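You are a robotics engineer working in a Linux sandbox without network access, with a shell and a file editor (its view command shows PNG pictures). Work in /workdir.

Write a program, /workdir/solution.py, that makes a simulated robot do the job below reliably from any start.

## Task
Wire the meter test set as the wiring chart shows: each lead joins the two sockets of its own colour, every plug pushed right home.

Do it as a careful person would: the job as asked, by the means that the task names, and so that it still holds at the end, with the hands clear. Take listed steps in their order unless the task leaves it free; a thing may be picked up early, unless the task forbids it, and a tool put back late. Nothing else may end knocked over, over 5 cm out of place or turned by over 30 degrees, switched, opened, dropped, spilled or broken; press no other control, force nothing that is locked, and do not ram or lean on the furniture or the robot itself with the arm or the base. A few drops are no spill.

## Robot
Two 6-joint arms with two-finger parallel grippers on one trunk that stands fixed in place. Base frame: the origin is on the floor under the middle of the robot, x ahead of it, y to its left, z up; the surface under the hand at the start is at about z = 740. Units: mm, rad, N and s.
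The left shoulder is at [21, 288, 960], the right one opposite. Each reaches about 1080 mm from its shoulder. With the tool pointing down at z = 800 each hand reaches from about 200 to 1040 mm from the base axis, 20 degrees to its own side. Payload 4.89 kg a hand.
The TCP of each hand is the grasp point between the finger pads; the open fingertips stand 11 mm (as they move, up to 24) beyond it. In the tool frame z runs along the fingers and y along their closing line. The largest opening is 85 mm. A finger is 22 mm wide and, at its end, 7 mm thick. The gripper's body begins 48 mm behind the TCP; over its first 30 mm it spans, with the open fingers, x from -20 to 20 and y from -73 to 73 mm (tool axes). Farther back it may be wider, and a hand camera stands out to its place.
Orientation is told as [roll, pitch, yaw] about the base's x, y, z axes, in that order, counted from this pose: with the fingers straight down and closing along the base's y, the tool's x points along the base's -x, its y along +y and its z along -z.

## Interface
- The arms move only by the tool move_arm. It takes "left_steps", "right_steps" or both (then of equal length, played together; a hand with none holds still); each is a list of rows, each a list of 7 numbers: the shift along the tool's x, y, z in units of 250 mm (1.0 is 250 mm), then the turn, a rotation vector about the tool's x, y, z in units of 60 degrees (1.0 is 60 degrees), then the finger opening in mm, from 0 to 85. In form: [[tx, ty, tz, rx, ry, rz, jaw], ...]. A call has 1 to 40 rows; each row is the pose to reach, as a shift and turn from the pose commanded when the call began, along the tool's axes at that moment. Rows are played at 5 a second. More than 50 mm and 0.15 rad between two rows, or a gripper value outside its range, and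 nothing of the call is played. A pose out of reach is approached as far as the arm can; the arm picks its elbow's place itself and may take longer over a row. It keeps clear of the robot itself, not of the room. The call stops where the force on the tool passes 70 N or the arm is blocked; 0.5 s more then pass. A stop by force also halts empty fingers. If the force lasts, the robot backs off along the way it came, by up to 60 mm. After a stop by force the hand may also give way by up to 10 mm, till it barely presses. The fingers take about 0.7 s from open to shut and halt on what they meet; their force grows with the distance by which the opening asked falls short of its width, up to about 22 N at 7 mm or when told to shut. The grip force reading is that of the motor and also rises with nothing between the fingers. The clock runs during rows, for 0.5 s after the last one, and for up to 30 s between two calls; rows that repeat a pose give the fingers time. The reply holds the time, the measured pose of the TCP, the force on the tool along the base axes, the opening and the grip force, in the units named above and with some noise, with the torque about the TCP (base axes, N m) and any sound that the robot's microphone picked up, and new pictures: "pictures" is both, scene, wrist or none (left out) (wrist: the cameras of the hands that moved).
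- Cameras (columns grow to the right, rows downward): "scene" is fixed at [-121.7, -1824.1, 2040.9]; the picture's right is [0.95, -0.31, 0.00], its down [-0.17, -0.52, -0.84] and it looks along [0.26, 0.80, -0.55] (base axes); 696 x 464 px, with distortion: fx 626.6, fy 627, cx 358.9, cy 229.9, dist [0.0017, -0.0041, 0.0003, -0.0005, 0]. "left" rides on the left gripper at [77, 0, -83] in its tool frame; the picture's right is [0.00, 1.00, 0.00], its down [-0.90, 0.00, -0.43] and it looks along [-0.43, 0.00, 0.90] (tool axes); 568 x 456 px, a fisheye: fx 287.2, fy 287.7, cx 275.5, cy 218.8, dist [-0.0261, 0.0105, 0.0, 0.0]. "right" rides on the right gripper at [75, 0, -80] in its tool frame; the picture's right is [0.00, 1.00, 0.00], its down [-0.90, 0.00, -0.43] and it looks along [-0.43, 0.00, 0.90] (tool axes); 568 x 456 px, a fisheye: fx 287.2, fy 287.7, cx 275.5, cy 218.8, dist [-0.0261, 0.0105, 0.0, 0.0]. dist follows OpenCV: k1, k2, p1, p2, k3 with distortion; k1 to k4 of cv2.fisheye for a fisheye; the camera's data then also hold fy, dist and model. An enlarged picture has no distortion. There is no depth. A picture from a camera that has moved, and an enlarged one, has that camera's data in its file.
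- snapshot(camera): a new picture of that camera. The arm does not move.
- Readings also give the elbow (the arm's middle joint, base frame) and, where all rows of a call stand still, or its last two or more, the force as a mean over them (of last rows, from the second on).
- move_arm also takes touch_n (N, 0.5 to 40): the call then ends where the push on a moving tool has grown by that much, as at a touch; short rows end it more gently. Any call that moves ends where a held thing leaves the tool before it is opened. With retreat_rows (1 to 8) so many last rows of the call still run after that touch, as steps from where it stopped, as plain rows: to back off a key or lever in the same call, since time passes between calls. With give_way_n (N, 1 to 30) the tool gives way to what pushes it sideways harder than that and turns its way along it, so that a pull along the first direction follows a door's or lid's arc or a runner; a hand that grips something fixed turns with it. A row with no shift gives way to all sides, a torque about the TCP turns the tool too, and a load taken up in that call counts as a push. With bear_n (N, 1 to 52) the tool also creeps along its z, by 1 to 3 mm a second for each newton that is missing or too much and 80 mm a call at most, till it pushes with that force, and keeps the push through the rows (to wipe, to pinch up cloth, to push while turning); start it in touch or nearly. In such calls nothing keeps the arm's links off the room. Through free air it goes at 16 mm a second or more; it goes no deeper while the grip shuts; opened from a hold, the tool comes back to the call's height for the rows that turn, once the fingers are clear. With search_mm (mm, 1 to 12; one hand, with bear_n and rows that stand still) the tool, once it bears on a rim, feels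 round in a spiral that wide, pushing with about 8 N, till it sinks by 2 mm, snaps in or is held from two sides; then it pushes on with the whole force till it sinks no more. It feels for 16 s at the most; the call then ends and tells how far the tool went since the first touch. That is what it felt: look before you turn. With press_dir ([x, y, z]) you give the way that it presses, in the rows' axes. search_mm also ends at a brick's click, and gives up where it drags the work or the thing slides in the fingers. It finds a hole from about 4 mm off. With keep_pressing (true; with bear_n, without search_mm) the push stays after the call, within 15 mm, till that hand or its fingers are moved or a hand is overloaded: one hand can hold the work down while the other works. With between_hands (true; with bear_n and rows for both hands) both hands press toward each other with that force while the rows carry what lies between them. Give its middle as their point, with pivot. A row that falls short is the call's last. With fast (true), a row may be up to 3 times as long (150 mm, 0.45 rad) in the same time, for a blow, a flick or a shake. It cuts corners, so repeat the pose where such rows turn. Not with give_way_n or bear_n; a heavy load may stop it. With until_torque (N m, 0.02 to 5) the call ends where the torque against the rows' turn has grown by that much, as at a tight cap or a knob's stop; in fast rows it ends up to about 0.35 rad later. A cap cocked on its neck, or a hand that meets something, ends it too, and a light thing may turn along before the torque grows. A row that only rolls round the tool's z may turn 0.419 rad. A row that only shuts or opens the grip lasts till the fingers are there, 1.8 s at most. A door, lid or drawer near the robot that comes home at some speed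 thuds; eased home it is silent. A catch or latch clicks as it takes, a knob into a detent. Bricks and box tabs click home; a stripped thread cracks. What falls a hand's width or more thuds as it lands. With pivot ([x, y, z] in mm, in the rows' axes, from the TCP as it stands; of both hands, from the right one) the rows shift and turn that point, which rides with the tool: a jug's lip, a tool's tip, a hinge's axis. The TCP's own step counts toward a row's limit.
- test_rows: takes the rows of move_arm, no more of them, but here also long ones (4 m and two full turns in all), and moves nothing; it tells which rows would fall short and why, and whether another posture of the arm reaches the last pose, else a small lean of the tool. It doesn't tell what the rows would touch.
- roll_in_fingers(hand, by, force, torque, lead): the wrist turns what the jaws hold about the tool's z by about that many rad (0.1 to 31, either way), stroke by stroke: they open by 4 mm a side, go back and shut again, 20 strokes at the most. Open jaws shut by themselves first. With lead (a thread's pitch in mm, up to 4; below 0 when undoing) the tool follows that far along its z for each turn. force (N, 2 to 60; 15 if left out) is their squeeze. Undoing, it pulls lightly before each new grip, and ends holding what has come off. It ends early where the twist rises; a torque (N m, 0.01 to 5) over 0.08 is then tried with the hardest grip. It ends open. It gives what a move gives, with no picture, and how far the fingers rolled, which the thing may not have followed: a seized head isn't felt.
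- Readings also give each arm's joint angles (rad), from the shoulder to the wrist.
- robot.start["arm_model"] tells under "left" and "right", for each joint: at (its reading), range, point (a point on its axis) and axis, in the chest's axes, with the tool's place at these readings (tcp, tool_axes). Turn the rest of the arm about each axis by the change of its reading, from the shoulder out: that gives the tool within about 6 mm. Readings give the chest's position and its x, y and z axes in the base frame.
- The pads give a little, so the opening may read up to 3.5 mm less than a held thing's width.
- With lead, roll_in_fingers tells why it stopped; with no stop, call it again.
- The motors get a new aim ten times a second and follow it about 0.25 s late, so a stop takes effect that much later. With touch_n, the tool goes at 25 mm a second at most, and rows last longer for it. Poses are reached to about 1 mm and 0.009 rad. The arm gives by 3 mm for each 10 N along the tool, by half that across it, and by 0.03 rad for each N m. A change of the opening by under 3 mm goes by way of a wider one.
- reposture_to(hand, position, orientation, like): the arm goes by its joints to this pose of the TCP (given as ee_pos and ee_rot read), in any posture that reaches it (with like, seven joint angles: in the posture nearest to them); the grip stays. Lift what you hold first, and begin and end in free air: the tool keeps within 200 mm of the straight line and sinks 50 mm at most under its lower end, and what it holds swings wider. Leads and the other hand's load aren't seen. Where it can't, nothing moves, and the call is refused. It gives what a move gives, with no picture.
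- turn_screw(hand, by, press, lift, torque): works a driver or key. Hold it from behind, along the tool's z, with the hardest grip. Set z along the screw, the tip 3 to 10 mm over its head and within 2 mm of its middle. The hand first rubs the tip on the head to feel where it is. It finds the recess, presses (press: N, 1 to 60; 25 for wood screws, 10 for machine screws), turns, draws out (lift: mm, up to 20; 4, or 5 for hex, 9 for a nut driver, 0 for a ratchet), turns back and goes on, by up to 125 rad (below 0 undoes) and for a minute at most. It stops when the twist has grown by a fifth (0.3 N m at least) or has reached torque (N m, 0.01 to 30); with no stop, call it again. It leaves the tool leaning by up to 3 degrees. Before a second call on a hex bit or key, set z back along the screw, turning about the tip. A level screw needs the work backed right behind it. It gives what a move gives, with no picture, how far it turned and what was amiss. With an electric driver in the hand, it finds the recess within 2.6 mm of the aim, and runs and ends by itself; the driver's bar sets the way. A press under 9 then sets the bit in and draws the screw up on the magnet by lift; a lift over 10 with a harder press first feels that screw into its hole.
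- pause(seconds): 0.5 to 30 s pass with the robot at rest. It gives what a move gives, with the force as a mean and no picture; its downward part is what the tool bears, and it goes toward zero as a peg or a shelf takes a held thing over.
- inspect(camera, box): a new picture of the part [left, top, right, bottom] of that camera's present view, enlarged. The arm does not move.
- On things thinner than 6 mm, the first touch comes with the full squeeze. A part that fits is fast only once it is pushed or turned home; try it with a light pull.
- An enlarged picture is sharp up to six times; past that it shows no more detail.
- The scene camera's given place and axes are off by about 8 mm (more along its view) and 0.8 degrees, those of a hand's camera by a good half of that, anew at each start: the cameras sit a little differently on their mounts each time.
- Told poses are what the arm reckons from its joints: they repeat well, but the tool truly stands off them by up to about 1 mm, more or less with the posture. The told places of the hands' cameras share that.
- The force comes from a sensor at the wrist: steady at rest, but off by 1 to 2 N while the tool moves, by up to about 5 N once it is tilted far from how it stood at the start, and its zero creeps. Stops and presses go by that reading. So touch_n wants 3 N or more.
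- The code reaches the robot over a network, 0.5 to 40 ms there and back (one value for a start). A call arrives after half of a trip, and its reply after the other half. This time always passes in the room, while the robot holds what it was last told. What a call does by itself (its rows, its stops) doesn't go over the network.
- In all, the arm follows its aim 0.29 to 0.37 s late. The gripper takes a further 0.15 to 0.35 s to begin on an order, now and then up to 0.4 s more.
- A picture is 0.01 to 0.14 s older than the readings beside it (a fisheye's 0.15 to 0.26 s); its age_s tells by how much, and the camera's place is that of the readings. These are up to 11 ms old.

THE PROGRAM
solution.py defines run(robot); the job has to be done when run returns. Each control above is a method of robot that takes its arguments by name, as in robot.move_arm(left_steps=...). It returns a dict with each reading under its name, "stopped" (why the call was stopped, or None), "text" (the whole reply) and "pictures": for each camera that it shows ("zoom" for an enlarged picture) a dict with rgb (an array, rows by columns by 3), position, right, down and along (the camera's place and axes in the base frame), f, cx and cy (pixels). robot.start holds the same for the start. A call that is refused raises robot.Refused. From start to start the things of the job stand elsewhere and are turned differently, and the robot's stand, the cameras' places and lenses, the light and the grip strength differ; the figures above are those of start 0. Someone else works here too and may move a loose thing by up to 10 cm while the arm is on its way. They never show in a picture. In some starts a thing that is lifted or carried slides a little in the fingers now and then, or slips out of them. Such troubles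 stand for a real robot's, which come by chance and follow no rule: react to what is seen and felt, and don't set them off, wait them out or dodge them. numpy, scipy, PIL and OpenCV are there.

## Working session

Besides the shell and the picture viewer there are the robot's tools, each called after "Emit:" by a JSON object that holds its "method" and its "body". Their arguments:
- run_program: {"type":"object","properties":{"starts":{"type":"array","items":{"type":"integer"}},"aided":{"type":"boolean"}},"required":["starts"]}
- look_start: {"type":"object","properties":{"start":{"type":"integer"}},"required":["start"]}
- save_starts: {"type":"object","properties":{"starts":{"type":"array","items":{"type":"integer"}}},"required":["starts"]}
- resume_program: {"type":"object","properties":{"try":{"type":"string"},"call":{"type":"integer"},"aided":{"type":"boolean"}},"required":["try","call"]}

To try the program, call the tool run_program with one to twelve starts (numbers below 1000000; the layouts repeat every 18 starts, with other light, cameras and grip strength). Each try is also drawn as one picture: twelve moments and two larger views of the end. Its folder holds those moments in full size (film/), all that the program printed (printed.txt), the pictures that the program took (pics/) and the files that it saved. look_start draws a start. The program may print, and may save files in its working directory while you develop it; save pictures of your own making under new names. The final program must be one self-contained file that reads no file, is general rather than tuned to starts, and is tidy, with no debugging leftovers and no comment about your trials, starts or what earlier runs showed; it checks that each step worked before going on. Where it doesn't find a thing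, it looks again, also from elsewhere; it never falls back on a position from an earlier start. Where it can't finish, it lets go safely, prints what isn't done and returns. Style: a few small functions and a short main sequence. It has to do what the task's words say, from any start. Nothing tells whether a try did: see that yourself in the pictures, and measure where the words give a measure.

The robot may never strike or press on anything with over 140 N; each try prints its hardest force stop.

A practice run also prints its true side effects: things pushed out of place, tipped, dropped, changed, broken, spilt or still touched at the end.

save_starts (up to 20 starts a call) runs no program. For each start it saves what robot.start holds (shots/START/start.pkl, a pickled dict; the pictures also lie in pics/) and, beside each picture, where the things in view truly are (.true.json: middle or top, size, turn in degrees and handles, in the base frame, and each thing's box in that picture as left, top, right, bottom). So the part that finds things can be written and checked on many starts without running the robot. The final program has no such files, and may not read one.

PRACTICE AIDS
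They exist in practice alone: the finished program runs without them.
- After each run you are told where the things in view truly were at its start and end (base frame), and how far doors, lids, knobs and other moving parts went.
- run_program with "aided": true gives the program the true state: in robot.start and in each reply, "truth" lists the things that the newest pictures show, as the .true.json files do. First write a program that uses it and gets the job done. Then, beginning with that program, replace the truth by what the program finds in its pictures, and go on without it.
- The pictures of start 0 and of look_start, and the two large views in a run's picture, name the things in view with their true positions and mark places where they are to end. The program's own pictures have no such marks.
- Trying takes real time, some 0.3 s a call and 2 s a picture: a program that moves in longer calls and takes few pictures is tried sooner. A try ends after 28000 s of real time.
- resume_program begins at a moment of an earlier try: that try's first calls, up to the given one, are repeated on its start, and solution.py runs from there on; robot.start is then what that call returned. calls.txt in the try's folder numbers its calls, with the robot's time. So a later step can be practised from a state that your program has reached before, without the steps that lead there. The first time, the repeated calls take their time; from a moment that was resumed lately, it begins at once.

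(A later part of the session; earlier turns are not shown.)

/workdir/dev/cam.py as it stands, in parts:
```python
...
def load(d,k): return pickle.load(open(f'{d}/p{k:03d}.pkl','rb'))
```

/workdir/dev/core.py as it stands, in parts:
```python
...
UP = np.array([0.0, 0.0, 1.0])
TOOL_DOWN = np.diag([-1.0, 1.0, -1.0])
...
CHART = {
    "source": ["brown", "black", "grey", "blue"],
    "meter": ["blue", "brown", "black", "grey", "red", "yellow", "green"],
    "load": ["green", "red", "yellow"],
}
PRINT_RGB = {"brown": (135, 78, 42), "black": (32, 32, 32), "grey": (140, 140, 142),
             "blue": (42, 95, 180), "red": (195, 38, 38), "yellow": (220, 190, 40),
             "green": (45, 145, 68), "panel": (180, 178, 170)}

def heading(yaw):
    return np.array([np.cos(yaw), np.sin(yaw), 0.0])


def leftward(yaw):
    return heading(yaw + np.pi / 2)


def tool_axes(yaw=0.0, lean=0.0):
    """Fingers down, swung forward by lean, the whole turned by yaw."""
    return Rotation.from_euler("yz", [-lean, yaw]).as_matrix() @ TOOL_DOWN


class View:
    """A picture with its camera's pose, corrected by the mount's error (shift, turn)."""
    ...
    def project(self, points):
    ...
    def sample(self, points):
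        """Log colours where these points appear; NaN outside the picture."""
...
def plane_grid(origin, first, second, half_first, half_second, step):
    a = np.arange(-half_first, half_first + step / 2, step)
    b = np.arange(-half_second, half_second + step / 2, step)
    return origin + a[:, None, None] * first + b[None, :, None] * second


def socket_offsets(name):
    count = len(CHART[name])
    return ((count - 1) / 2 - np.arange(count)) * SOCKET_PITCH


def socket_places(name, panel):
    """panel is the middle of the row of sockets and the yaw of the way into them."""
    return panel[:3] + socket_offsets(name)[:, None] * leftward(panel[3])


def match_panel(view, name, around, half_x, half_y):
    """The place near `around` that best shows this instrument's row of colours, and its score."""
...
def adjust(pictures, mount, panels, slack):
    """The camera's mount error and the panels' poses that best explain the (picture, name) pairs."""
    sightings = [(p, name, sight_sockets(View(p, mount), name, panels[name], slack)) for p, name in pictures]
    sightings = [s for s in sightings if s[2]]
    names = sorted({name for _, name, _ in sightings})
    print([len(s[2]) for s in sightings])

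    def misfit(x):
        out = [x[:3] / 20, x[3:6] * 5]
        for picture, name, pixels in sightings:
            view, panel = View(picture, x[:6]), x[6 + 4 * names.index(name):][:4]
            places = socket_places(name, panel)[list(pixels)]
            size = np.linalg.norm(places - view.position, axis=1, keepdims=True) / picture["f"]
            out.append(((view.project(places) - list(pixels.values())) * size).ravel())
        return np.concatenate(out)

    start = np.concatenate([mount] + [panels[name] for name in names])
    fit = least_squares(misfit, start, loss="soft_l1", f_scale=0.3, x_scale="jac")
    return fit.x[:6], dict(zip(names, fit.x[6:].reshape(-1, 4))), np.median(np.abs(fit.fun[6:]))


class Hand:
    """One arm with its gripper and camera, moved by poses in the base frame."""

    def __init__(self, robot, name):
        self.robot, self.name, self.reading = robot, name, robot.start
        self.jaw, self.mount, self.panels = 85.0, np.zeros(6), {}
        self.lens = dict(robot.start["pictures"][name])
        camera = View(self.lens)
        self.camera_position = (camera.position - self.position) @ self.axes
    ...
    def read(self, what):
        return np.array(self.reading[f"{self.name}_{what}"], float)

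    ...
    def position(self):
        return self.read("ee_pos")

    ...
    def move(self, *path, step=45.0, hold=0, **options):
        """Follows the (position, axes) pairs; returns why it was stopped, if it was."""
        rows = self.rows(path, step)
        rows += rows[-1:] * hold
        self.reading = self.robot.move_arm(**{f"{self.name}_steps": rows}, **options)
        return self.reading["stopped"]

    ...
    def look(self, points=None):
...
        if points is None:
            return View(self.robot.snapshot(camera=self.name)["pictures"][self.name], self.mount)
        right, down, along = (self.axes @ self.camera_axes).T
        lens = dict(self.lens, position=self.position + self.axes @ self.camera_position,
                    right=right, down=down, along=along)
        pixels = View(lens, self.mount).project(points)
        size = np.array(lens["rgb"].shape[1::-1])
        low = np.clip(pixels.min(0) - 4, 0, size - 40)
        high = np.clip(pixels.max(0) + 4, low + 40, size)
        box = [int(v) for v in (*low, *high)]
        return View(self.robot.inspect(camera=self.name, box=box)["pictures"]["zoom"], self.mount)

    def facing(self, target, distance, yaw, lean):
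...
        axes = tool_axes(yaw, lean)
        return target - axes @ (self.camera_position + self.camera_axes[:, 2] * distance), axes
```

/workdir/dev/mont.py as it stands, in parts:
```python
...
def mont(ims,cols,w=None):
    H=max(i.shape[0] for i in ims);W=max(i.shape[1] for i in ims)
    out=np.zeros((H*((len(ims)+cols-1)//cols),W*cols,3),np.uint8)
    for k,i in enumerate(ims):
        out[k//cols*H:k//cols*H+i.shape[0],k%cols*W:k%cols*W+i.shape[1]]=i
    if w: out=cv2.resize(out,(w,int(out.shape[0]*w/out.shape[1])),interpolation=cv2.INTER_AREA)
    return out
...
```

```bash
cd /workdir && cat > dev/bench.py <<'EOF'


def tints(log_rgb):
    """Red against green, blue against green, and lightness."""
    return log_rgb @ np.float32([[1, 0, 1 / 3], [-1, -1, 1 / 3], [0, 1, 1 / 3]])


def bench_tint(tint):
    """The tint of the blue bench top, from a patch that shows a good deal of it."""
    tint = tint[~np.isnan(tint[..., 0])]
    blueness = tint[:, 1] - tint[:, 0]
    return np.median(tint[np.abs(blueness - np.percentile(blueness, 75)) < 0.06], axis=0)


def likeness(tint, colour):
    """From 0 to 1: how far tints, taken relative to the bench, are those of this lead."""
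    weight = np.float32([1, 1, 0.35 if colour in ("black", "grey") else 0.1])
    wanted, tint = np.float32(LEAD_TINT[colour]) * weight, tint * weight
    share = np.clip(tint @ wanted / (wanted @ wanted), 0, 1.4)
    off = np.linalg.norm(tint - share[..., None] * wanted, axis=-1)
    tolerance = 0.04 + 0.2 * np.linalg.norm(wanted)
    return np.nan_to_num(np.minimum(share * 1.2, 1) * np.exp(-(off / tolerance) ** 4))


def plug_kernel(yaw, step):
    """Rewards a barrel with a cable behind it and none of its colour beside or ahead of it."""
    x, y = np.mgrid[-44:44 + step / 2:step, -44:44 + step / 2:step]
    along, across = x * np.cos(yaw) + y * np.sin(yaw), np.abs(y * np.cos(yaw) - x * np.sin(yaw))

    def zone(back, front, inner, outer):
        inside = (np.clip(np.minimum(along - back, front - along) / step + 0.5, 0, 1)
                  * np.clip(np.minimum(across - inner, outer - across) / step + 0.5, 0, 1))
        return inside / inside.sum()

    return np.float32(0.75 * zone(-15, 15, -9, 5.5) + 0.25 * zone(-36, -18, -9, 2)
                      - 0.4 * zone(-15, 15, 6.5, 10) - 0.2 * zone(-28, -18, 5, 9)
                      - 0.25 * zone(18, 28, 2.5, 7) - 0.25 * zone(22, 43, -9, 2))


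def match_plugs(image, grid, yaws, least):
    """(score, barrel's middle, yaw of the pin) of the plugs in a likeness map, the best first."""
    step = np.linalg.norm(grid[1, 0] - grid[0, 0])
    scores = np.stack([cv2.filter2D(np.float32(image), -1, plug_kernel(yaw, step),
                                    borderType=cv2.BORDER_CONSTANT) for yaw in yaws])
    best, plugs = scores.max(0), []
    while best.max() > least:
        i, j = np.unravel_index(best.argmax(), best.shape)
        plugs.append((float(best[i, j]), grid[i, j], yaws[scores[:, i, j].argmax()]))
        offset = grid - grid[i, j]
        best[(np.abs(offset @ heading(plugs[-1][2])) < 28) & (np.abs(offset @ leftward(plugs[-1][2])) < 9)] = 0
    return plugs
EOF
cat > dev/consts.py <<'EOF'
LEAD_TINT = {"brown": (0.52, -0.36, -0.22), "black": (0.16, -0.08, -0.7), "grey": (0.17, -0.09, 0.18),
             "blue": (-0.24, 0.31, -0.1), "red": (1.1, -0.18, -0.25), "yellow": (0.27, -0.8, 0.1),
             "green": (-0.45, -0.55, -0.2)}
EOF
cat > dev/t4.py <<'EOF'
import sys,time,pickle,json,glob; sys.path.insert(0,'dev')
exec(open('dev/core.py').read()+open('dev/consts.py').read()+open('dev/bench.py').read())
from cam import load; from mont import mont
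np.set_printoptions(precision=2,suppress=True,linewidth=200)
X,Y=np.eye(3)[:2]; ims=[]; acc={c:[] for c in LEAD_TINT}
for s in (1,2,4,5,7,10,12,13):
  for k in (4,5):
    d=load(f'runs/004_start{s}',k); v=View(d['pic'])
    g=plane_grid(np.r_[v.position[0]+50,v.position[1],746.],X,Y,160,330,1.0)
    raw=v.sample(g); t=tints(raw); t=t-bench_tint(t)
    im=np.nan_to_num(np.exp(raw)-20).clip(0,255).astype(np.uint8)[...,::-1].copy()
    line=f'{s} {k}: '; t0=time.time()
    for c in LEAD_TINT:
        P=match_plugs(likeness(t,c),g,np.radians(np.arange(0,360,10)),0.3)
        line+=c[:4]+' '+','.join('%.2f'%p[0] for p in P)+'  '
        for sc,p,yaw in P:
            a=(p-g[0,0])[1::-1]; b=a+30*heading(yaw)[1::-1]
            cv2.arrowedLine(im,tuple(map(int,a)),tuple(map(int,b)),PRINT_RGB[c][::-1] if sc<.5 else (255,0,255),1,tipLength=.3)
            if sc>.5: acc[c].append(t[int(a[1])-2:int(a[1])+3,int(a[0])-2:int(a[0])+3].mean((0,1)))
    print(line,'%.1fs'%(time.time()-t0)); ims.append(im)
for c in acc: print(c,len(acc[c]),np.mean(acc[c],0),np.std(acc[c],0))
cv2.imwrite('v/m.png',mont([ims[k] for k in (8,9,12,13,14,15)],2))
EOF
python3 dev/t4.py
```

```text
1 4: brow 0.77,0.76,0.48,0.45,0.45,0.42,0.35,0.34,0.32,0.31,0.31,0.31,0.30  blac 0.65,0.49,0.39,0.36,0.36,0.35,0.34,0.33,0.33,0.31  grey 0.36  blue 0.79,0.79,0.45,0.44,0.44,0.43,0.43,0.43,0.40,0.38,0.37,0.36,0.35,0.32,0.32,0.31,0.31  red 0.88,0.85,0.50,0.47,0.45,0.44,0.44,0.41,0.40,0.38,0.38,0.37,0.37,0.36,0.35,0.33,0.30  yell 0.83,0.83,0.50,0.49,0.48,0.47,0.41,0.40,0.40,0.37,0.36,0.34,0.31  gree 0.86,0.85,0.49,0.45,0.45,0.43,0.40,0.39,0.39,0.38,0.37,0.36,0.35,0.35,0.34,0.33,0.33,0.30   4.2s
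1 5: brow 0.78,0.77,0.53,0.51,0.41,0.38,0.37,0.37,0.36,0.36,0.35,0.34,0.33,0.32,0.31  blac 0.64,0.61,0.57,0.51,0.42,0.39,0.38,0.37,0.35,0.35,0.33,0.31,0.31,0.31  grey 0.72,0.67,0.53,0.51,0.39,0.36,0.36,0.34,0.33,0.33,0.30  blue 0.43,0.38,0.36,0.35  red   yell 0.86,0.78,0.49,0.48,0.45,0.44,0.42,0.42,0.41,0.41,0.39,0.37,0.36,0.36,0.34  gree    6.6s
2 4: brow 0.46,0.44,0.42,0.35,0.35,0.32,0.30  blac 0.46,0.38  grey 0.64,0.62,0.59,0.47,0.43,0.41,0.40,0.38,0.36,0.35,0.34,0.33,0.31,0.31,0.30  blue 0.78,0.75,0.44,0.42,0.40,0.39,0.39,0.38,0.38,0.37,0.36,0.34,0.34,0.34,0.34,0.31,0.31  red 0.84,0.83,0.49,0.46,0.43,0.42,0.39,0.38,0.38,0.38,0.35,0.34,0.34,0.33,0.33,0.32  yell 0.67,0.43,0.43  gree 0.86,0.48,0.44,0.37,0.36,0.35,0.30   3.8s
2 5: brow 0.82,0.81,0.51,0.48,0.41,0.39,0.38,0.38,0.37,0.36,0.36,0.33,0.33,0.31,0.31,0.31,0.31  blac 0.71,0.66,0.48,0.47,0.47,0.44,0.43,0.42,0.41,0.40,0.40,0.39,0.38,0.36,0.36,0.35,0.34,0.34,0.34,0.34,0.33,0.33,0.33,0.32,0.32,0.32,0.32,0.31,0.31,0.31,0.31  grey 0.76,0.76,0.58,0.56,0.53,0.50,0.48,0.47,0.46,0.40,0.40,0.38,0.37,0.37,0.37,0.37,0.37,0.34,0.34,0.33,0.32,0.32,0.31,0.30,0.30  blue   red 0.43,0.39,0.38,0.35,0.34,0.31  yell 0.70,0.49,0.49,0.43,0.42,0.37,0.34,0.34,0.33  gree 0.45,0.43   4.0s
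4 4: brow 0.63,0.61,0.33,0.33,0.33,0.32,0.32,0.31,0.31  blac 0.57,0.54,0.50,0.44,0.40,0.39,0.39,0.38,0.38,0.38,0.35,0.33,0.32,0.30,0.30  grey   blue 0.73,0.42,0.40,0.39,0.38,0.35,0.34,0.34,0.33,0.33,0.31  red 0.83,0.82,0.50,0.49,0.41,0.40,0.40,0.39,0.37,0.36,0.36,0.36,0.36,0.33,0.32,0.31  yell 0.70,0.69,0.46,0.42,0.42,0.41,0.33,0.30  gree 0.86,0.84,0.50,0.49,0.40,0.38,0.37,0.36,0.35,0.35,0.34,0.33,0.32,0.30   4.0s
4 5: brow 0.74,0.72,0.47,0.46,0.34,0.33,0.33,0.33,0.32,0.32,0.31,0.31,0.30  blac 0.58,0.57,0.50,0.48,0.45,0.45,0.44,0.42,0.40,0.39,0.39,0.37,0.36,0.34,0.34,0.34,0.33,0.33,0.33,0.32,0.32,0.31,0.31,0.30,0.30,0.30  grey 0.78,0.75,0.50,0.48,0.40,0.35,0.35,0.34,0.34,0.33,0.31,0.30  blue 0.37,0.35,0.32  red 0.34,0.34  yell 0.67,0.67,0.49,0.45,0.39,0.37,0.36,0.35,0.35,0.34,0.33,0.33,0.31  gree    3.8s
5 4: brow 0.64,0.46,0.37,0.32,0.32,0.32,0.31,0.31,0.31,0.31,0.31  blac 0.57,0.56,0.56,0.53,0.50,0.49,0.48,0.47,0.46,0.44,0.43,0.42,0.42,0.41,0.39,0.39,0.38,0.37,0.36,0.35,0.35,0.34,0.34,0.32,0.32,0.32,0.31,0.31,0.31,0.31,0.31,0.31,0.30,0.30,0.30,0.30,0.30  grey 0.33  blue   red 0.78,0.76,0.46,0.44,0.37,0.37,0.35,0.34,0.32,0.31,0.30  yell 0.63,0.59,0.46,0.37,0.35,0.35,0.31  gree 0.81,0.81,0.50,0.50,0.37,0.36,0.36,0.35,0.35,0.34,0.34,0.32,0.32,0.32,0.32,0.31,0.31   4.7s
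5 5: brow 0.64,0.44,0.32,0.32,0.32,0.31,0.31,0.30  blac 0.69,0.60,0.55,0.50,0.48,0.48,0.44,0.44,0.42,0.42,0.42,0.39,0.38,0.38,0.36,0.36,0.35,0.34,0.33,0.33,0.33,0.33,0.33,0.33,0.33,0.33,0.32,0.32,0.31,0.31,0.30  grey 0.80,0.57,0.43,0.42,0.41,0.38,0.38,0.38,0.37,0.36,0.36,0.33  blue   red   yell 0.68,0.64,0.42,0.39,0.38,0.34,0.32,0.32  gree    4.9s
7 4: brow 0.31,0.30  blac 0.39,0.33,0.32  grey 0.60,0.55,0.52,0.51,0.49,0.47,0.47,0.44,0.44,0.42,0.41,0.40,0.39,0.38,0.38,0.37,0.37,0.37,0.34,0.34,0.34,0.33,0.32,0.30  blue 0.80,0.74,0.47,0.45,0.44,0.44,0.41,0.41,0.40,0.39,0.39,0.39,0.37,0.36,0.34,0.33  red 0.86,0.86,0.47,0.46,0.45,0.45,0.45,0.43,0.43,0.42,0.38,0.32,0.32,0.31,0.31  yell   gree 0.81,0.49,0.41,0.36   4.5s
7 5: brow 0.81,0.81,0.51,0.50,0.38,0.38,0.37,0.36,0.36,0.35,0.34,0.32,0.31,0.31,0.31  blac 0.68,0.66,0.48,0.46,0.46,0.43,0.40,0.39,0.39,0.39,0.37,0.37,0.36,0.36,0.35,0.35,0.34,0.34,0.34,0.33,0.33,0.31,0.31,0.31  grey 0.70,0.69,0.62,0.60,0.59,0.59,0.56,0.55,0.55,0.53,0.52,0.47,0.46,0.46,0.45,0.44,0.43,0.43,0.43,0.42,0.41,0.40,0.40,0.39,0.39,0.39,0.39,0.39,0.39,0.38,0.38,0.38,0.38,0.37,0.37,0.36,0.31,0.31,0.30  blue 0.51,0.41,0.39,0.39,0.38,0.36,0.35,0.31  red 0.42,0.41,0.39,0.39,0.38,0.34  yell 0.81,0.56,0.48,0.43  gree 0.45,0.41,0.40,0.34   4.1s
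10 4: brow 0.47,0.43,0.37,0.33,0.31  blac   grey 0.61,0.55,0.55,0.50,0.49,0.48,0.46,0.44,0.40,0.37,0.37  blue 0.80,0.70,0.52,0.43,0.41,0.40,0.39,0.38,0.37,0.36,0.35,0.35,0.34,0.34,0.32  red 0.82,0.82,0.48,0.48,0.45,0.43,0.41,0.38,0.37,0.37,0.36,0.36,0.36,0.33,0.33,0.32,0.30  yell 0.82,0.53  gree 0.88,0.49,0.42,0.39,0.38,0.36,0.34   6.3s
10 5: brow 0.85,0.83,0.51,0.50,0.41,0.41,0.39,0.39,0.39,0.36,0.35,0.35,0.34,0.34,0.34,0.32,0.30,0.30  blac 0.58,0.56,0.46,0.41,0.40,0.38,0.36,0.36,0.36,0.36,0.36,0.34,0.34,0.34,0.34,0.34,0.34,0.32,0.31,0.31,0.31  grey 0.77,0.74,0.53,0.48,0.48,0.47,0.46,0.45,0.43,0.42,0.41,0.40,0.40,0.39,0.38,0.38,0.38,0.37,0.36,0.35,0.35,0.34,0.33,0.33,0.33,0.32,0.32,0.32,0.31,0.30  blue 0.50,0.50,0.45,0.45,0.42,0.39,0.37,0.37  red 0.46,0.43,0.35  yell 0.79,0.53,0.53,0.49,0.46,0.44,0.42,0.41  gree 0.46,0.41,0.36   3.6s
12 4: brow 0.79,0.74,0.52,0.50,0.33,0.33,0.32,0.32,0.32,0.31  blac 0.64,0.57,0.54,0.50,0.48,0.46,0.43,0.41,0.38,0.34,0.34,0.32,0.32,0.31  grey   blue 0.70,0.51,0.41,0.41,0.40,0.39,0.35,0.35,0.33,0.32,0.32,0.31  red 0.78,0.75,0.42,0.41,0.37,0.35,0.35,0.34,0.34,0.32,0.32  yell 0.55,0.51,0.41,0.37  gree 0.84,0.83,0.47,0.47,0.38,0.38,0.34,0.33,0.32,0.32,0.32,0.31   4.7s
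12 5: brow 0.76,0.76,0.49,0.45,0.39,0.36,0.35,0.35,0.34,0.34,0.33,0.32,0.32,0.32,0.31,0.31,0.31,0.30  blac 0.66,0.54,0.51,0.48,0.48,0.45,0.45,0.43,0.43,0.42,0.39,0.37,0.36,0.35,0.35,0.34,0.33,0.33,0.33,0.32,0.32,0.31,0.31,0.30  grey 0.76,0.69,0.46,0.42,0.41,0.37,0.36,0.34,0.33,0.32,0.31  blue 0.42,0.41,0.37,0.34,0.33  red   yell 0.55,0.51,0.38,0.37,0.37,0.35,0.35,0.31  gree    5.0s
13 4: brow 0.42,0.32  blac 0.53,0.52,0.35,0.33,0.32,0.30  grey 0.68,0.65,0.60,0.60,0.58,0.56,0.56,0.56,0.55,0.52,0.52,0.52,0.51,0.51,0.48,0.47,0.46,0.45,0.44,0.41,0.39,0.38,0.38,0.36,0.35,0.34,0.34,0.34,0.33,0.33,0.32,0.32  blue 0.74,0.70,0.41,0.41,0.37,0.36,0.36,0.33,0.33,0.31,0.30,0.30  red 0.81,0.80,0.50,0.49,0.40,0.38,0.38,0.38,0.36,0.35,0.34,0.33,0.32  yell 0.76,0.59  gree 0.82,0.47,0.38,0.36,0.34,0.32,0.30   4.5s
13 5: brow 0.82,0.80,0.49,0.49,0.41,0.39,0.39,0.38,0.38,0.36,0.36,0.35,0.34,0.32,0.31,0.31,0.31,0.30,0.30  blac 0.61,0.56,0.53,0.46,0.36,0.36,0.35,0.34,0.34,0.34,0.33,0.33,0.31  grey 0.67,0.66,0.55,0.55,0.53,0.50,0.43,0.43,0.42,0.42,0.42,0.41,0.41,0.41,0.40,0.39,0.39,0.39,0.38,0.38,0.37,0.36,0.35,0.34,0.34,0.34,0.33,0.33,0.32,0.31,0.30,0.30  blue 0.49,0.46,0.45,0.45,0.39,0.38,0.37,0.35,0.35,0.35,0.35,0.32  red 0.45,0.42,0.34  yell 0.86,0.52,0.52,0.46,0.45,0.45,0.44,0.42,0.41,0.35,0.34,0.32  gree 0.48,0.47,0.41,0.39   4.6s
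brown 30 [ 0.46 -0.31 -0.19] [0.09 0.08 0.08]
black 35 [ 0.18 -0.09 -0.58] [0.01 0.01 0.13]
grey 59 [ 0.16 -0.11  0.13] [0.02 0.03 0.07]
blue 15 [-0.17  0.28 -0.06] [0.04 0.03 0.19]
red 17 [ 0.95 -0.16 -0.18] [0.11 0.03 0.07]
yellow 30 [ 0.22 -0.62  0.19] [0.04 0.19 0.08]
green 14 [-0.39 -0.49 -0.22] [0.06 0.07 0.12]
```

View /workdir/v/m.png

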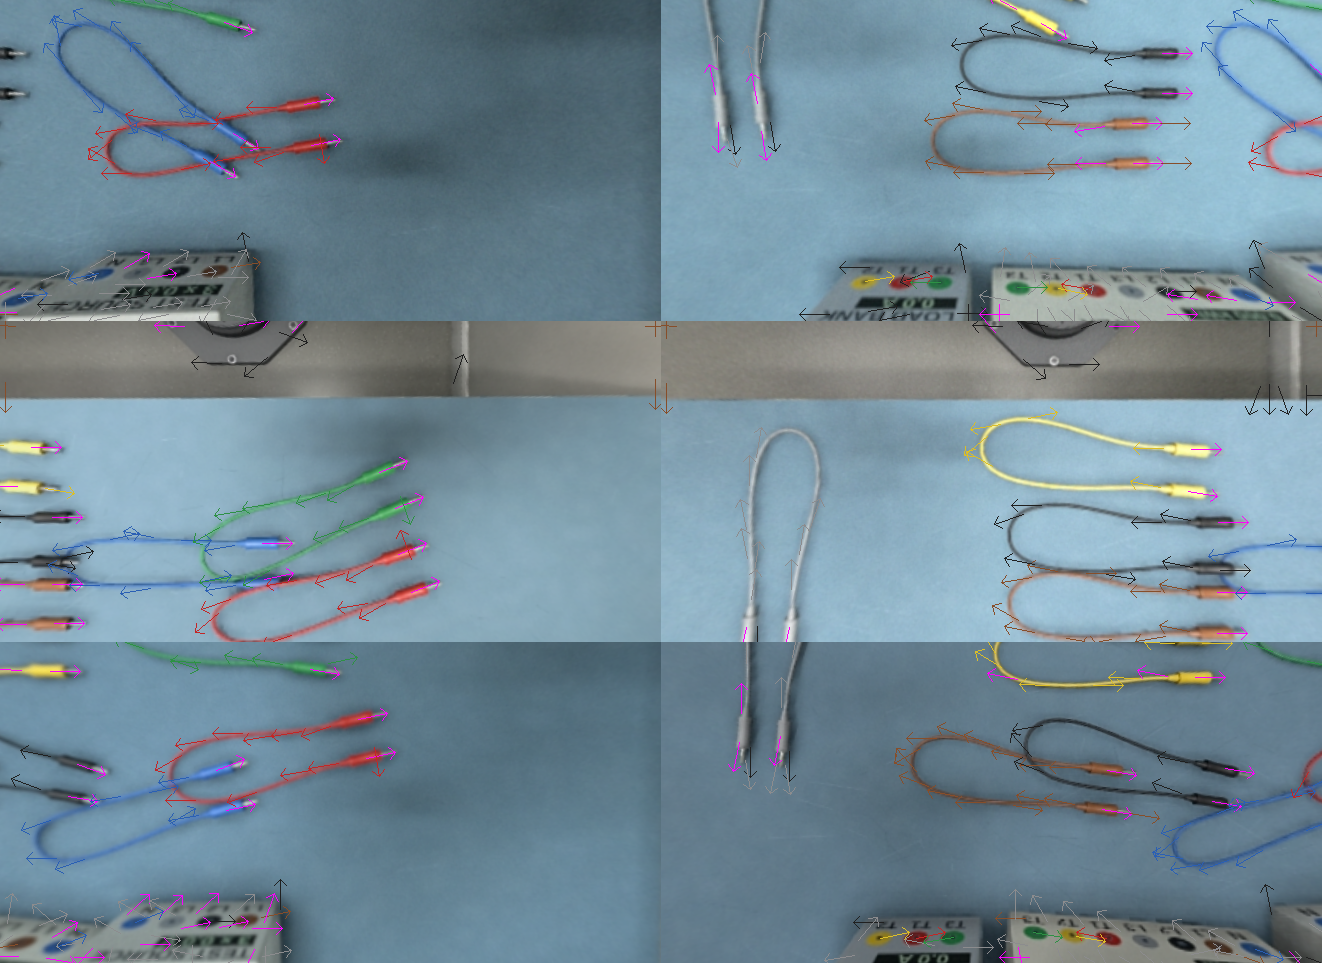

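```bash
cd /workdir && python3 - <<'EOF'
s=open('dev/core.py').read()
head=s[:s.index("class Hand:")].replace("    print([len(s[2]) for s in sightings])\n","")
head=head.replace('''

def heading(yaw):''','''# Each lead's tint (see tints) less that of the bench top.
LEAD_TINT = {"brown": (0.52, -0.36, -0.22), "black": (0.16, -0.08, -0.7), "grey": (0.17, -0.09, 0.18),
             "blue": (-0.24, 0.31, -0.1), "red": (1.1, -0.18, -0.25), "yellow": (0.26, -0.75, 0.12),
             "green": (-0.45, -0.55, -0.2)}


def heading(yaw):''',1)
open('dev/a_panels.py','w').write(head)
b=open('dev/bench.py').read().lstrip('\n')
b=b.replace('''    return np.nan_to_num(np.minimum(share * 1.2, 1) * np.exp(-(off / tolerance) ** 4))
''','''    return np.nan_to_num(np.clip(share * 2 - 0.35, 0, 1) * np.exp(-(off / tolerance) ** 4))
''')
b+='''

def solids(panels, filled):
    """Boxes (middle, yaw, half sizes) round the instruments and the plugs that stand in them."""
    boxes = [(p[:3] + heading(p[3]) * 62 + UP * 9, p[3], np.array([64, socket_offsets(name)[0] + 24, 53]))
             for name, p in panels.items()]
    for name, k in filled:
        panel = panels[name]
        boxes.append((socket_places(name, panel)[k] - heading(panel[3]) * 22, panel[3], np.array([22, 7, 7])))
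    return boxes


def box_axes(yaw):
    return np.array([heading(yaw), leftward(yaw), UP])


def bench_map(view, hand, grid, boxes):
    """Tints over a level grid, less the bench's own; NaN where the hand or a box is in the way."""
    tint = tints(view.sample(grid))
    sight = (grid - view.position) @ hand.axes
    edge = np.array([16.0, 0.0, FINGER_REACH]) - (view.position - hand.position) @ hand.axes
    hidden = np.uint8(sight[..., 0] * edge[2] < sight[..., 2] * edge[0])
    cells = np.linalg.pinv([grid[0, 1] - grid[0, 0], grid[1, 0] - grid[0, 0]])
    for middle, yaw, half in boxes:
        corners = middle + (CUBE * (half + 3)) @ box_axes(yaw) - view.position
        shadow = view.position + corners * (grid[0, 0, 2] - view.position[2]) / corners[:, 2:]
        cv2.fillConvexPoly(hidden, cv2.convexHull(np.int32((shadow - grid[0, 0]) @ cells)), 1)
    tint[hidden > 0] = np.nan
    return tint - bench_tint(tint)


'''
open('dev/b_bench.py','w').write(b)
EOF
cat > dev/c_hand.py <<'EOF'
class Hand:
    """One arm with its gripper and camera. A pose is (position, yaw, lean) in the base frame."""

    def __init__(self, robot, name):
        self.robot, self.name, self.reading = robot, name, robot.start
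        self.base = np.add(robot.start["chest position"], robot.start["arm_model"][name]["point"][0])
        self.side = 1 if name == "left" else -1
        self.jaw, self.mount, self.panels = 85.0, np.zeros(6), {}
        self.aim, self.aim_axes = self.position, self.axes
        self.lens = dict(robot.start["pictures"][name])
        camera = View(self.lens)
        self.camera_position = (camera.position - self.position) @ self.axes
        self.camera_axes = self.axes.T @ camera.axes

    def read(self, what):
        return np.array(self.reading[f"{self.name}_{what}"], float)

    @property
    def position(self):
        return self.read("ee_pos")

    @property
    def axes(self):
        return Rotation.from_euler("xyz", self.read("ee_rot")).as_matrix() @ TOOL_DOWN

    @property
    def pose(self):
        _, pitch, yaw = self.read("ee_rot")
        return self.position, self.twist(self.position, yaw) + self.bearing(self.position), -pitch

    def span(self, position):
        return np.linalg.norm((position - self.base)[:2])

    def bearing(self, position):
        """The direction in which the arm's links lie when the hand is there."""
        x, y, _ = position - self.base
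        return np.arctan2(y, x) + self.side * np.arcsin(min(1.0, WRIST_OFFSET / self.span(position)))

    def twist(self, position, yaw):
        """How far the last joint is turned from its middle in that pose."""
        return (yaw - self.bearing(position) + np.pi) % (2 * np.pi) - np.pi

    def reaches(self, position, yaw):
        return MIN_SPAN < self.span(position) < MAX_SPAN and abs(self.twist(position, yaw)) < MAX_TWIST

    def waypoints(self, path, step):
        here, points = np.r_[self.aim, self.pose[1:]], []
        for position, yaw, lean in path:
            there = np.r_[position, self.bearing(position) + self.twist(position, yaw), lean]
            change = there - here
            count = int(max(np.linalg.norm(change[:3]) / step, np.linalg.norm(change[3:]) / 0.13)) + 1
            points += [here + change * k / count for k in range(1, count + 1)]
            here = there
        return points

    def row(self, point):
        turn = Rotation.from_matrix(self.aim_axes.T @ tool_axes(*point[3:])).as_rotvec()
        return [*((point[:3] - self.aim) @ self.aim_axes / 250).tolist(), *(turn * 3 / np.pi).tolist(), self.jaw]

    def play(self, rows, **options):
        self.reading = self.robot.move_arm(**{f"{self.name}_steps": rows}, **options)
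        return self.reading["stopped"]

    def move(self, *path, step=45.0, hold=0, **options):
        """Follows the poses; returns why it was stopped, if it was."""
        points = self.waypoints(path, step)
        points += points[-1:] * hold
        for first in range(0, len(points), 40):
            part = points[first:first + 40]
            stopped = self.play([self.row(point) for point in part], **options)
            self.follow(part[-1][:3], tool_axes(*part[-1][3:]), stopped)
            if stopped:
                return stopped
        return None

    def follow(self, position, axes, stopped=None):
        """Keeps track of the commanded pose, from which the next rows count."""
        turn = Rotation.from_matrix(axes.T @ self.axes).as_rotvec()
        lost = stopped or np.linalg.norm(self.position - position) > 8
        self.aim = self.position if lost else position + 0.3 * (self.position - position)
        self.aim_axes = axes @ Rotation.from_rotvec(turn * (1 if np.linalg.norm(turn) > 0.03 else 0.3)).as_matrix()

    def grip(self, opening):
        self.jaw = float(opening)
        self.play([[0.0] * 6 + [self.jaw]])

    def travel(self, position, yaw=0.0, lean=0.0):
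        """Moves the empty hand, rising over the instruments first."""
        here, yaw_now, lean_now = self.pose
        path = [(position, yaw, lean)]
        if here[2] < CLEAR_Z - 5:
            path.insert(0, (np.r_[here[:2], CLEAR_Z], yaw_now, lean_now))
        return self.move(*path)

    def park(self):
        return self.travel(self.base + [320, self.side * 80, 140])

    def look(self, points=None):
        """The camera's whole picture, or an enlarged one that takes in these points."""
        if points is None:
            return View(self.robot.snapshot(camera=self.name)["pictures"][self.name], self.mount)
        right, down, along = (self.axes @ self.camera_axes).T
        lens = dict(self.lens, position=self.position + self.axes @ self.camera_position,
                    right=right, down=down, along=along)
        pixels = View(lens, self.mount).project(points)
        size = np.array(lens["rgb"].shape[1::-1])
        low = np.clip(pixels.min(0), 0, size - 40)
        high = np.clip(pixels.max(0), low + 40, size)
        box = [int(v) for v in (*low, *high)]
        return View(self.robot.inspect(camera=self.name, box=box)["pictures"]["zoom"], self.mount)

    def facing(self, target, distance, yaw, lean):
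        """The pose from which the camera has the target in the middle of its picture."""
        return target - tool_axes(yaw, lean) @ (self.camera_position + self.camera_axes[:, 2] * distance), yaw, lean


EOF
cat > dev/d_main1.py <<'EOF'
FINGER_REACH, WRIST_OFFSET, MIN_SPAN, MAX_SPAN, MAX_TWIST, CLEAR_Z, LEAN = 24.0, 134.0, 230.0, 890.0, 2.9, 890.0, 0.15
CUBE = np.array([[x, y, z] for x in (-1, 1) for y in (-1, 1) for z in (-1, 1)], float)
EX, EY = np.eye(3)[:2]

def find_panels(hand):
    hand.travel(np.array([470, 100, 1000.]), 0, 0.6)
    v = hand.look(); P = {}
    sc, P['meter'] = match_panel(v,'meter',np.array([720,40,783.]),200,220); m = P['meter']
    a, P['source'] = match_panel(v,'source',m[:3]+leftward(m[3])*235,70,60)
    b, P['load'] = match_panel(v,'load',m[:3]-leftward(m[3])*215,70,60)
    print(sc, a, b)
    return P

def calibrate(hand, P, names):
    pictures = []
    views = [(names[0], 200, -0.6, 0.55), (names[0], 260, 0, 0.05), (names[0], 200, 0.6, 0.55),
             (names[1], 280, 0.4, 0.6), (names[1], 230, 0, 0.1), (names[1], 200, -0.5, 0.5), (names[2], 330, 0, 0.5)]
    for name, d, yaw, lean in views:
        hand.move(hand.facing(P[name][:3], d, P[name][3]+yaw, lean), hold=1)
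        pl = socket_places(name, P[name])
        pictures.append((hand.look(np.concatenate([pl+UP*30+EY*35, pl-UP*30-EY*35])).picture, name))
    panels = P
    for slack in (16, 4):
        hand.mount, found, err = adjust(pictures, hand.mount, panels, slack); panels = {**panels, **found}
    hand.panels = panels
    print(hand.name, hand.mount[:3], np.degrees(hand.mount[3:]), panels, err)

def survey(hand, spot, colour, filled):
    hand.travel(np.r_[spot[0] + 20, spot[1], 1010])
    grid = plane_grid(np.r_[spot[:2], 746], EX, EY, 175, 175, 1.0)
    v = hand.look(grid[[0, -1, 175, 175], [175, 175, 0, -1]])
    t = bench_map(v, hand, grid, solids(hand.panels, filled))
    return match_plugs(likeness(t, colour), grid, np.radians(np.arange(0, 360, 10)), 0.5)

def run(robot):
    L, R = Hand(robot,'left'), Hand(robot,'right')
    R.park()
    P = find_panels(L)
    calibrate(L, P, ['source','meter','load']); L.park()
    calibrate(R, L.panels, ['load','meter','source']); R.park()
    pickle.dump({h.name: dict(mount=h.mount, panels=h.panels) for h in (L,R)}, open('cal.pkl','wb'))
    filled = []; active = R; L.jaw = R.jaw = 22.0
    def use(h):
        nonlocal active
        if h is not active: active.park(); active = h
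        return h
    m = L.panels['meter']
    for colour in ['brown','blue','black','red','yellow','green','grey']:
        todo = [(n, k) for n in CHART for k, c in enumerate(CHART[n]) if c == colour]
        expect = m[1] + dict(brown=0,black=0,yellow=0,blue=320,red=320,green=320,grey=-350)[colour]
        for attempt in range(4):
            if not todo: break
            plugs = []
            for y in sorted([m[1]-350, m[1], m[1]+320], key=lambda y: abs(y-expect)):
                spot = np.array([m[0]-190, y, 746])
                h = use(active if active.span(spot) < 720 else min((L,R), key=lambda h: h.span(spot)))
                plugs = survey(h, spot, colour, filled)
                print(colour, 'survey', [(round(s,2), p[:2], round(np.degrees(y))) for s,p,y in plugs[:4]])
                if plugs and plugs[0][0] > 0.6: break
            if not plugs: continue
            best = max([p for p in plugs[:len(todo)] if p[0] > plugs[0][0]-0.2], key=lambda p: p[1][0])
            _, c, yaw = best
            name, k = min(todo, key=lambda s: np.linalg.norm(socket_places(s[0], L.panels[s[0]])[s[1]] - c))
            sock = socket_places(name, L.panels[name])[k]
            h = use(min((L,R), key=lambda h: max(h.span(c), h.span(sock)) - 80*(h is active)))
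            h.travel(np.r_[c[:2], CLEAR_Z], yaw, LEAN)
            grid = plane_grid(c, heading(yaw), leftward(yaw), 60, 50, 0.5)
            v = h.look(grid[[0,0,-1,-1],[0,-1,0,-1]])
            t = bench_map(v, h, grid, solids(h.panels, filled))
            near = match_plugs(likeness(t, colour), grid, yaw*0 + np.radians(np.arange(-14, 15, 2)), 0.4)
            print('  near', h.name, [(round(s,2), p[:2]-c[:2], round(np.degrees(y))) for s,p,y in near[:2]])
            if not near: continue
            _, c, dy = near[0]; yaw += dy
            A = tool_axes(yaw, LEAN)
            g = c - heading(yaw)*3 - A @ [0,0,20.5]
            h.move((g+UP*16, yaw, LEAN))
            if h.move((g-UP*3, yaw, LEAN), step=3, touch_n=3): h.move((h.position+UP*0.7, yaw, LEAN))
            st(h, '  down')
            h.grip(0)
            box = lambda: h.position + np.array([[-45,-15,20],[25,15,20],[25,-15,10]]) @ h.axes.T
            pan = h.panels[name]; sock = socket_places(name, pan)[k]; n = heading(pan[3])
            p = sock - n*36 - tool_axes(pan[3], LEAN) @ [0,0,20.5]
            h.move((g+UP*65, yaw, LEAN), (p - n*100 + UP*35, pan[3], LEAN), step=30, hold=1); st(h, '  carried')
            h.look(box())
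            if h.read('opening') < 9: h.grip(22); continue
            h.move((p - n*25 + UP*40, pan[3], LEAN), step=30)
            h.look(sock + np.array([[0,90,25],[0,-90,25],[0,0,-25]]))
            h.move((p - n*10, pan[3], LEAN), step=20, hold=1)
            h.look(box())
            h.move((p - n*1, pan[3], LEAN), step=20)
            h.play([[0.]*6+[0.]]*3, bear_n=12, search_mm=4, press_dir=(n @ h.aim_axes).tolist())
            print('  depth', box_axes(pan[3]) @ (h.position-p), end=''); st(h)
            h.follow(h.position, h.aim_axes)
            h.grip(22)
            h.move((h.position + UP*45 - n*8, pan[3], LEAN))
            h.look(sock + np.array([[0,90,25],[0,-90,25],[-50,0,0]]))
            filled.append((name, k)); todo.remove((name, k))
            rest = [q for q in plugs[:2] if q is not best]
            if rest: expect = np.clip(rest[0][1][1], sock[1]-330, sock[1]+330)
    active.park()
EOF
cat > dev/dbg.py <<'EOF'
import pickle, time
np.set_printoptions(precision=2,suppress=True,linewidth=200)
def st(h, tag=''):
    ex=[l[:260] for l in h.reading['text'].split('\n') if not l.startswith(('left','right','time_s','chest'))]
    print(tag, h.name[0], h.reading['time_s'], h.position, 'F', h.read('force'), 'jaw', h.read('opening'), *ex)
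def patch_start(robot):
    pics = robot.start.setdefault('pictures', {})
    for n in ('left','right'):
        if n not in pics: pics[n] = robot.snapshot(camera=n)['pictures'][n]
EOF
cat dev/a_panels.py dev/b_bench.py dev/c_hand.py dev/dbg.py dev/d_main1.py > solution.py; python3 -c "import solution"
```

```text
(no output)
```

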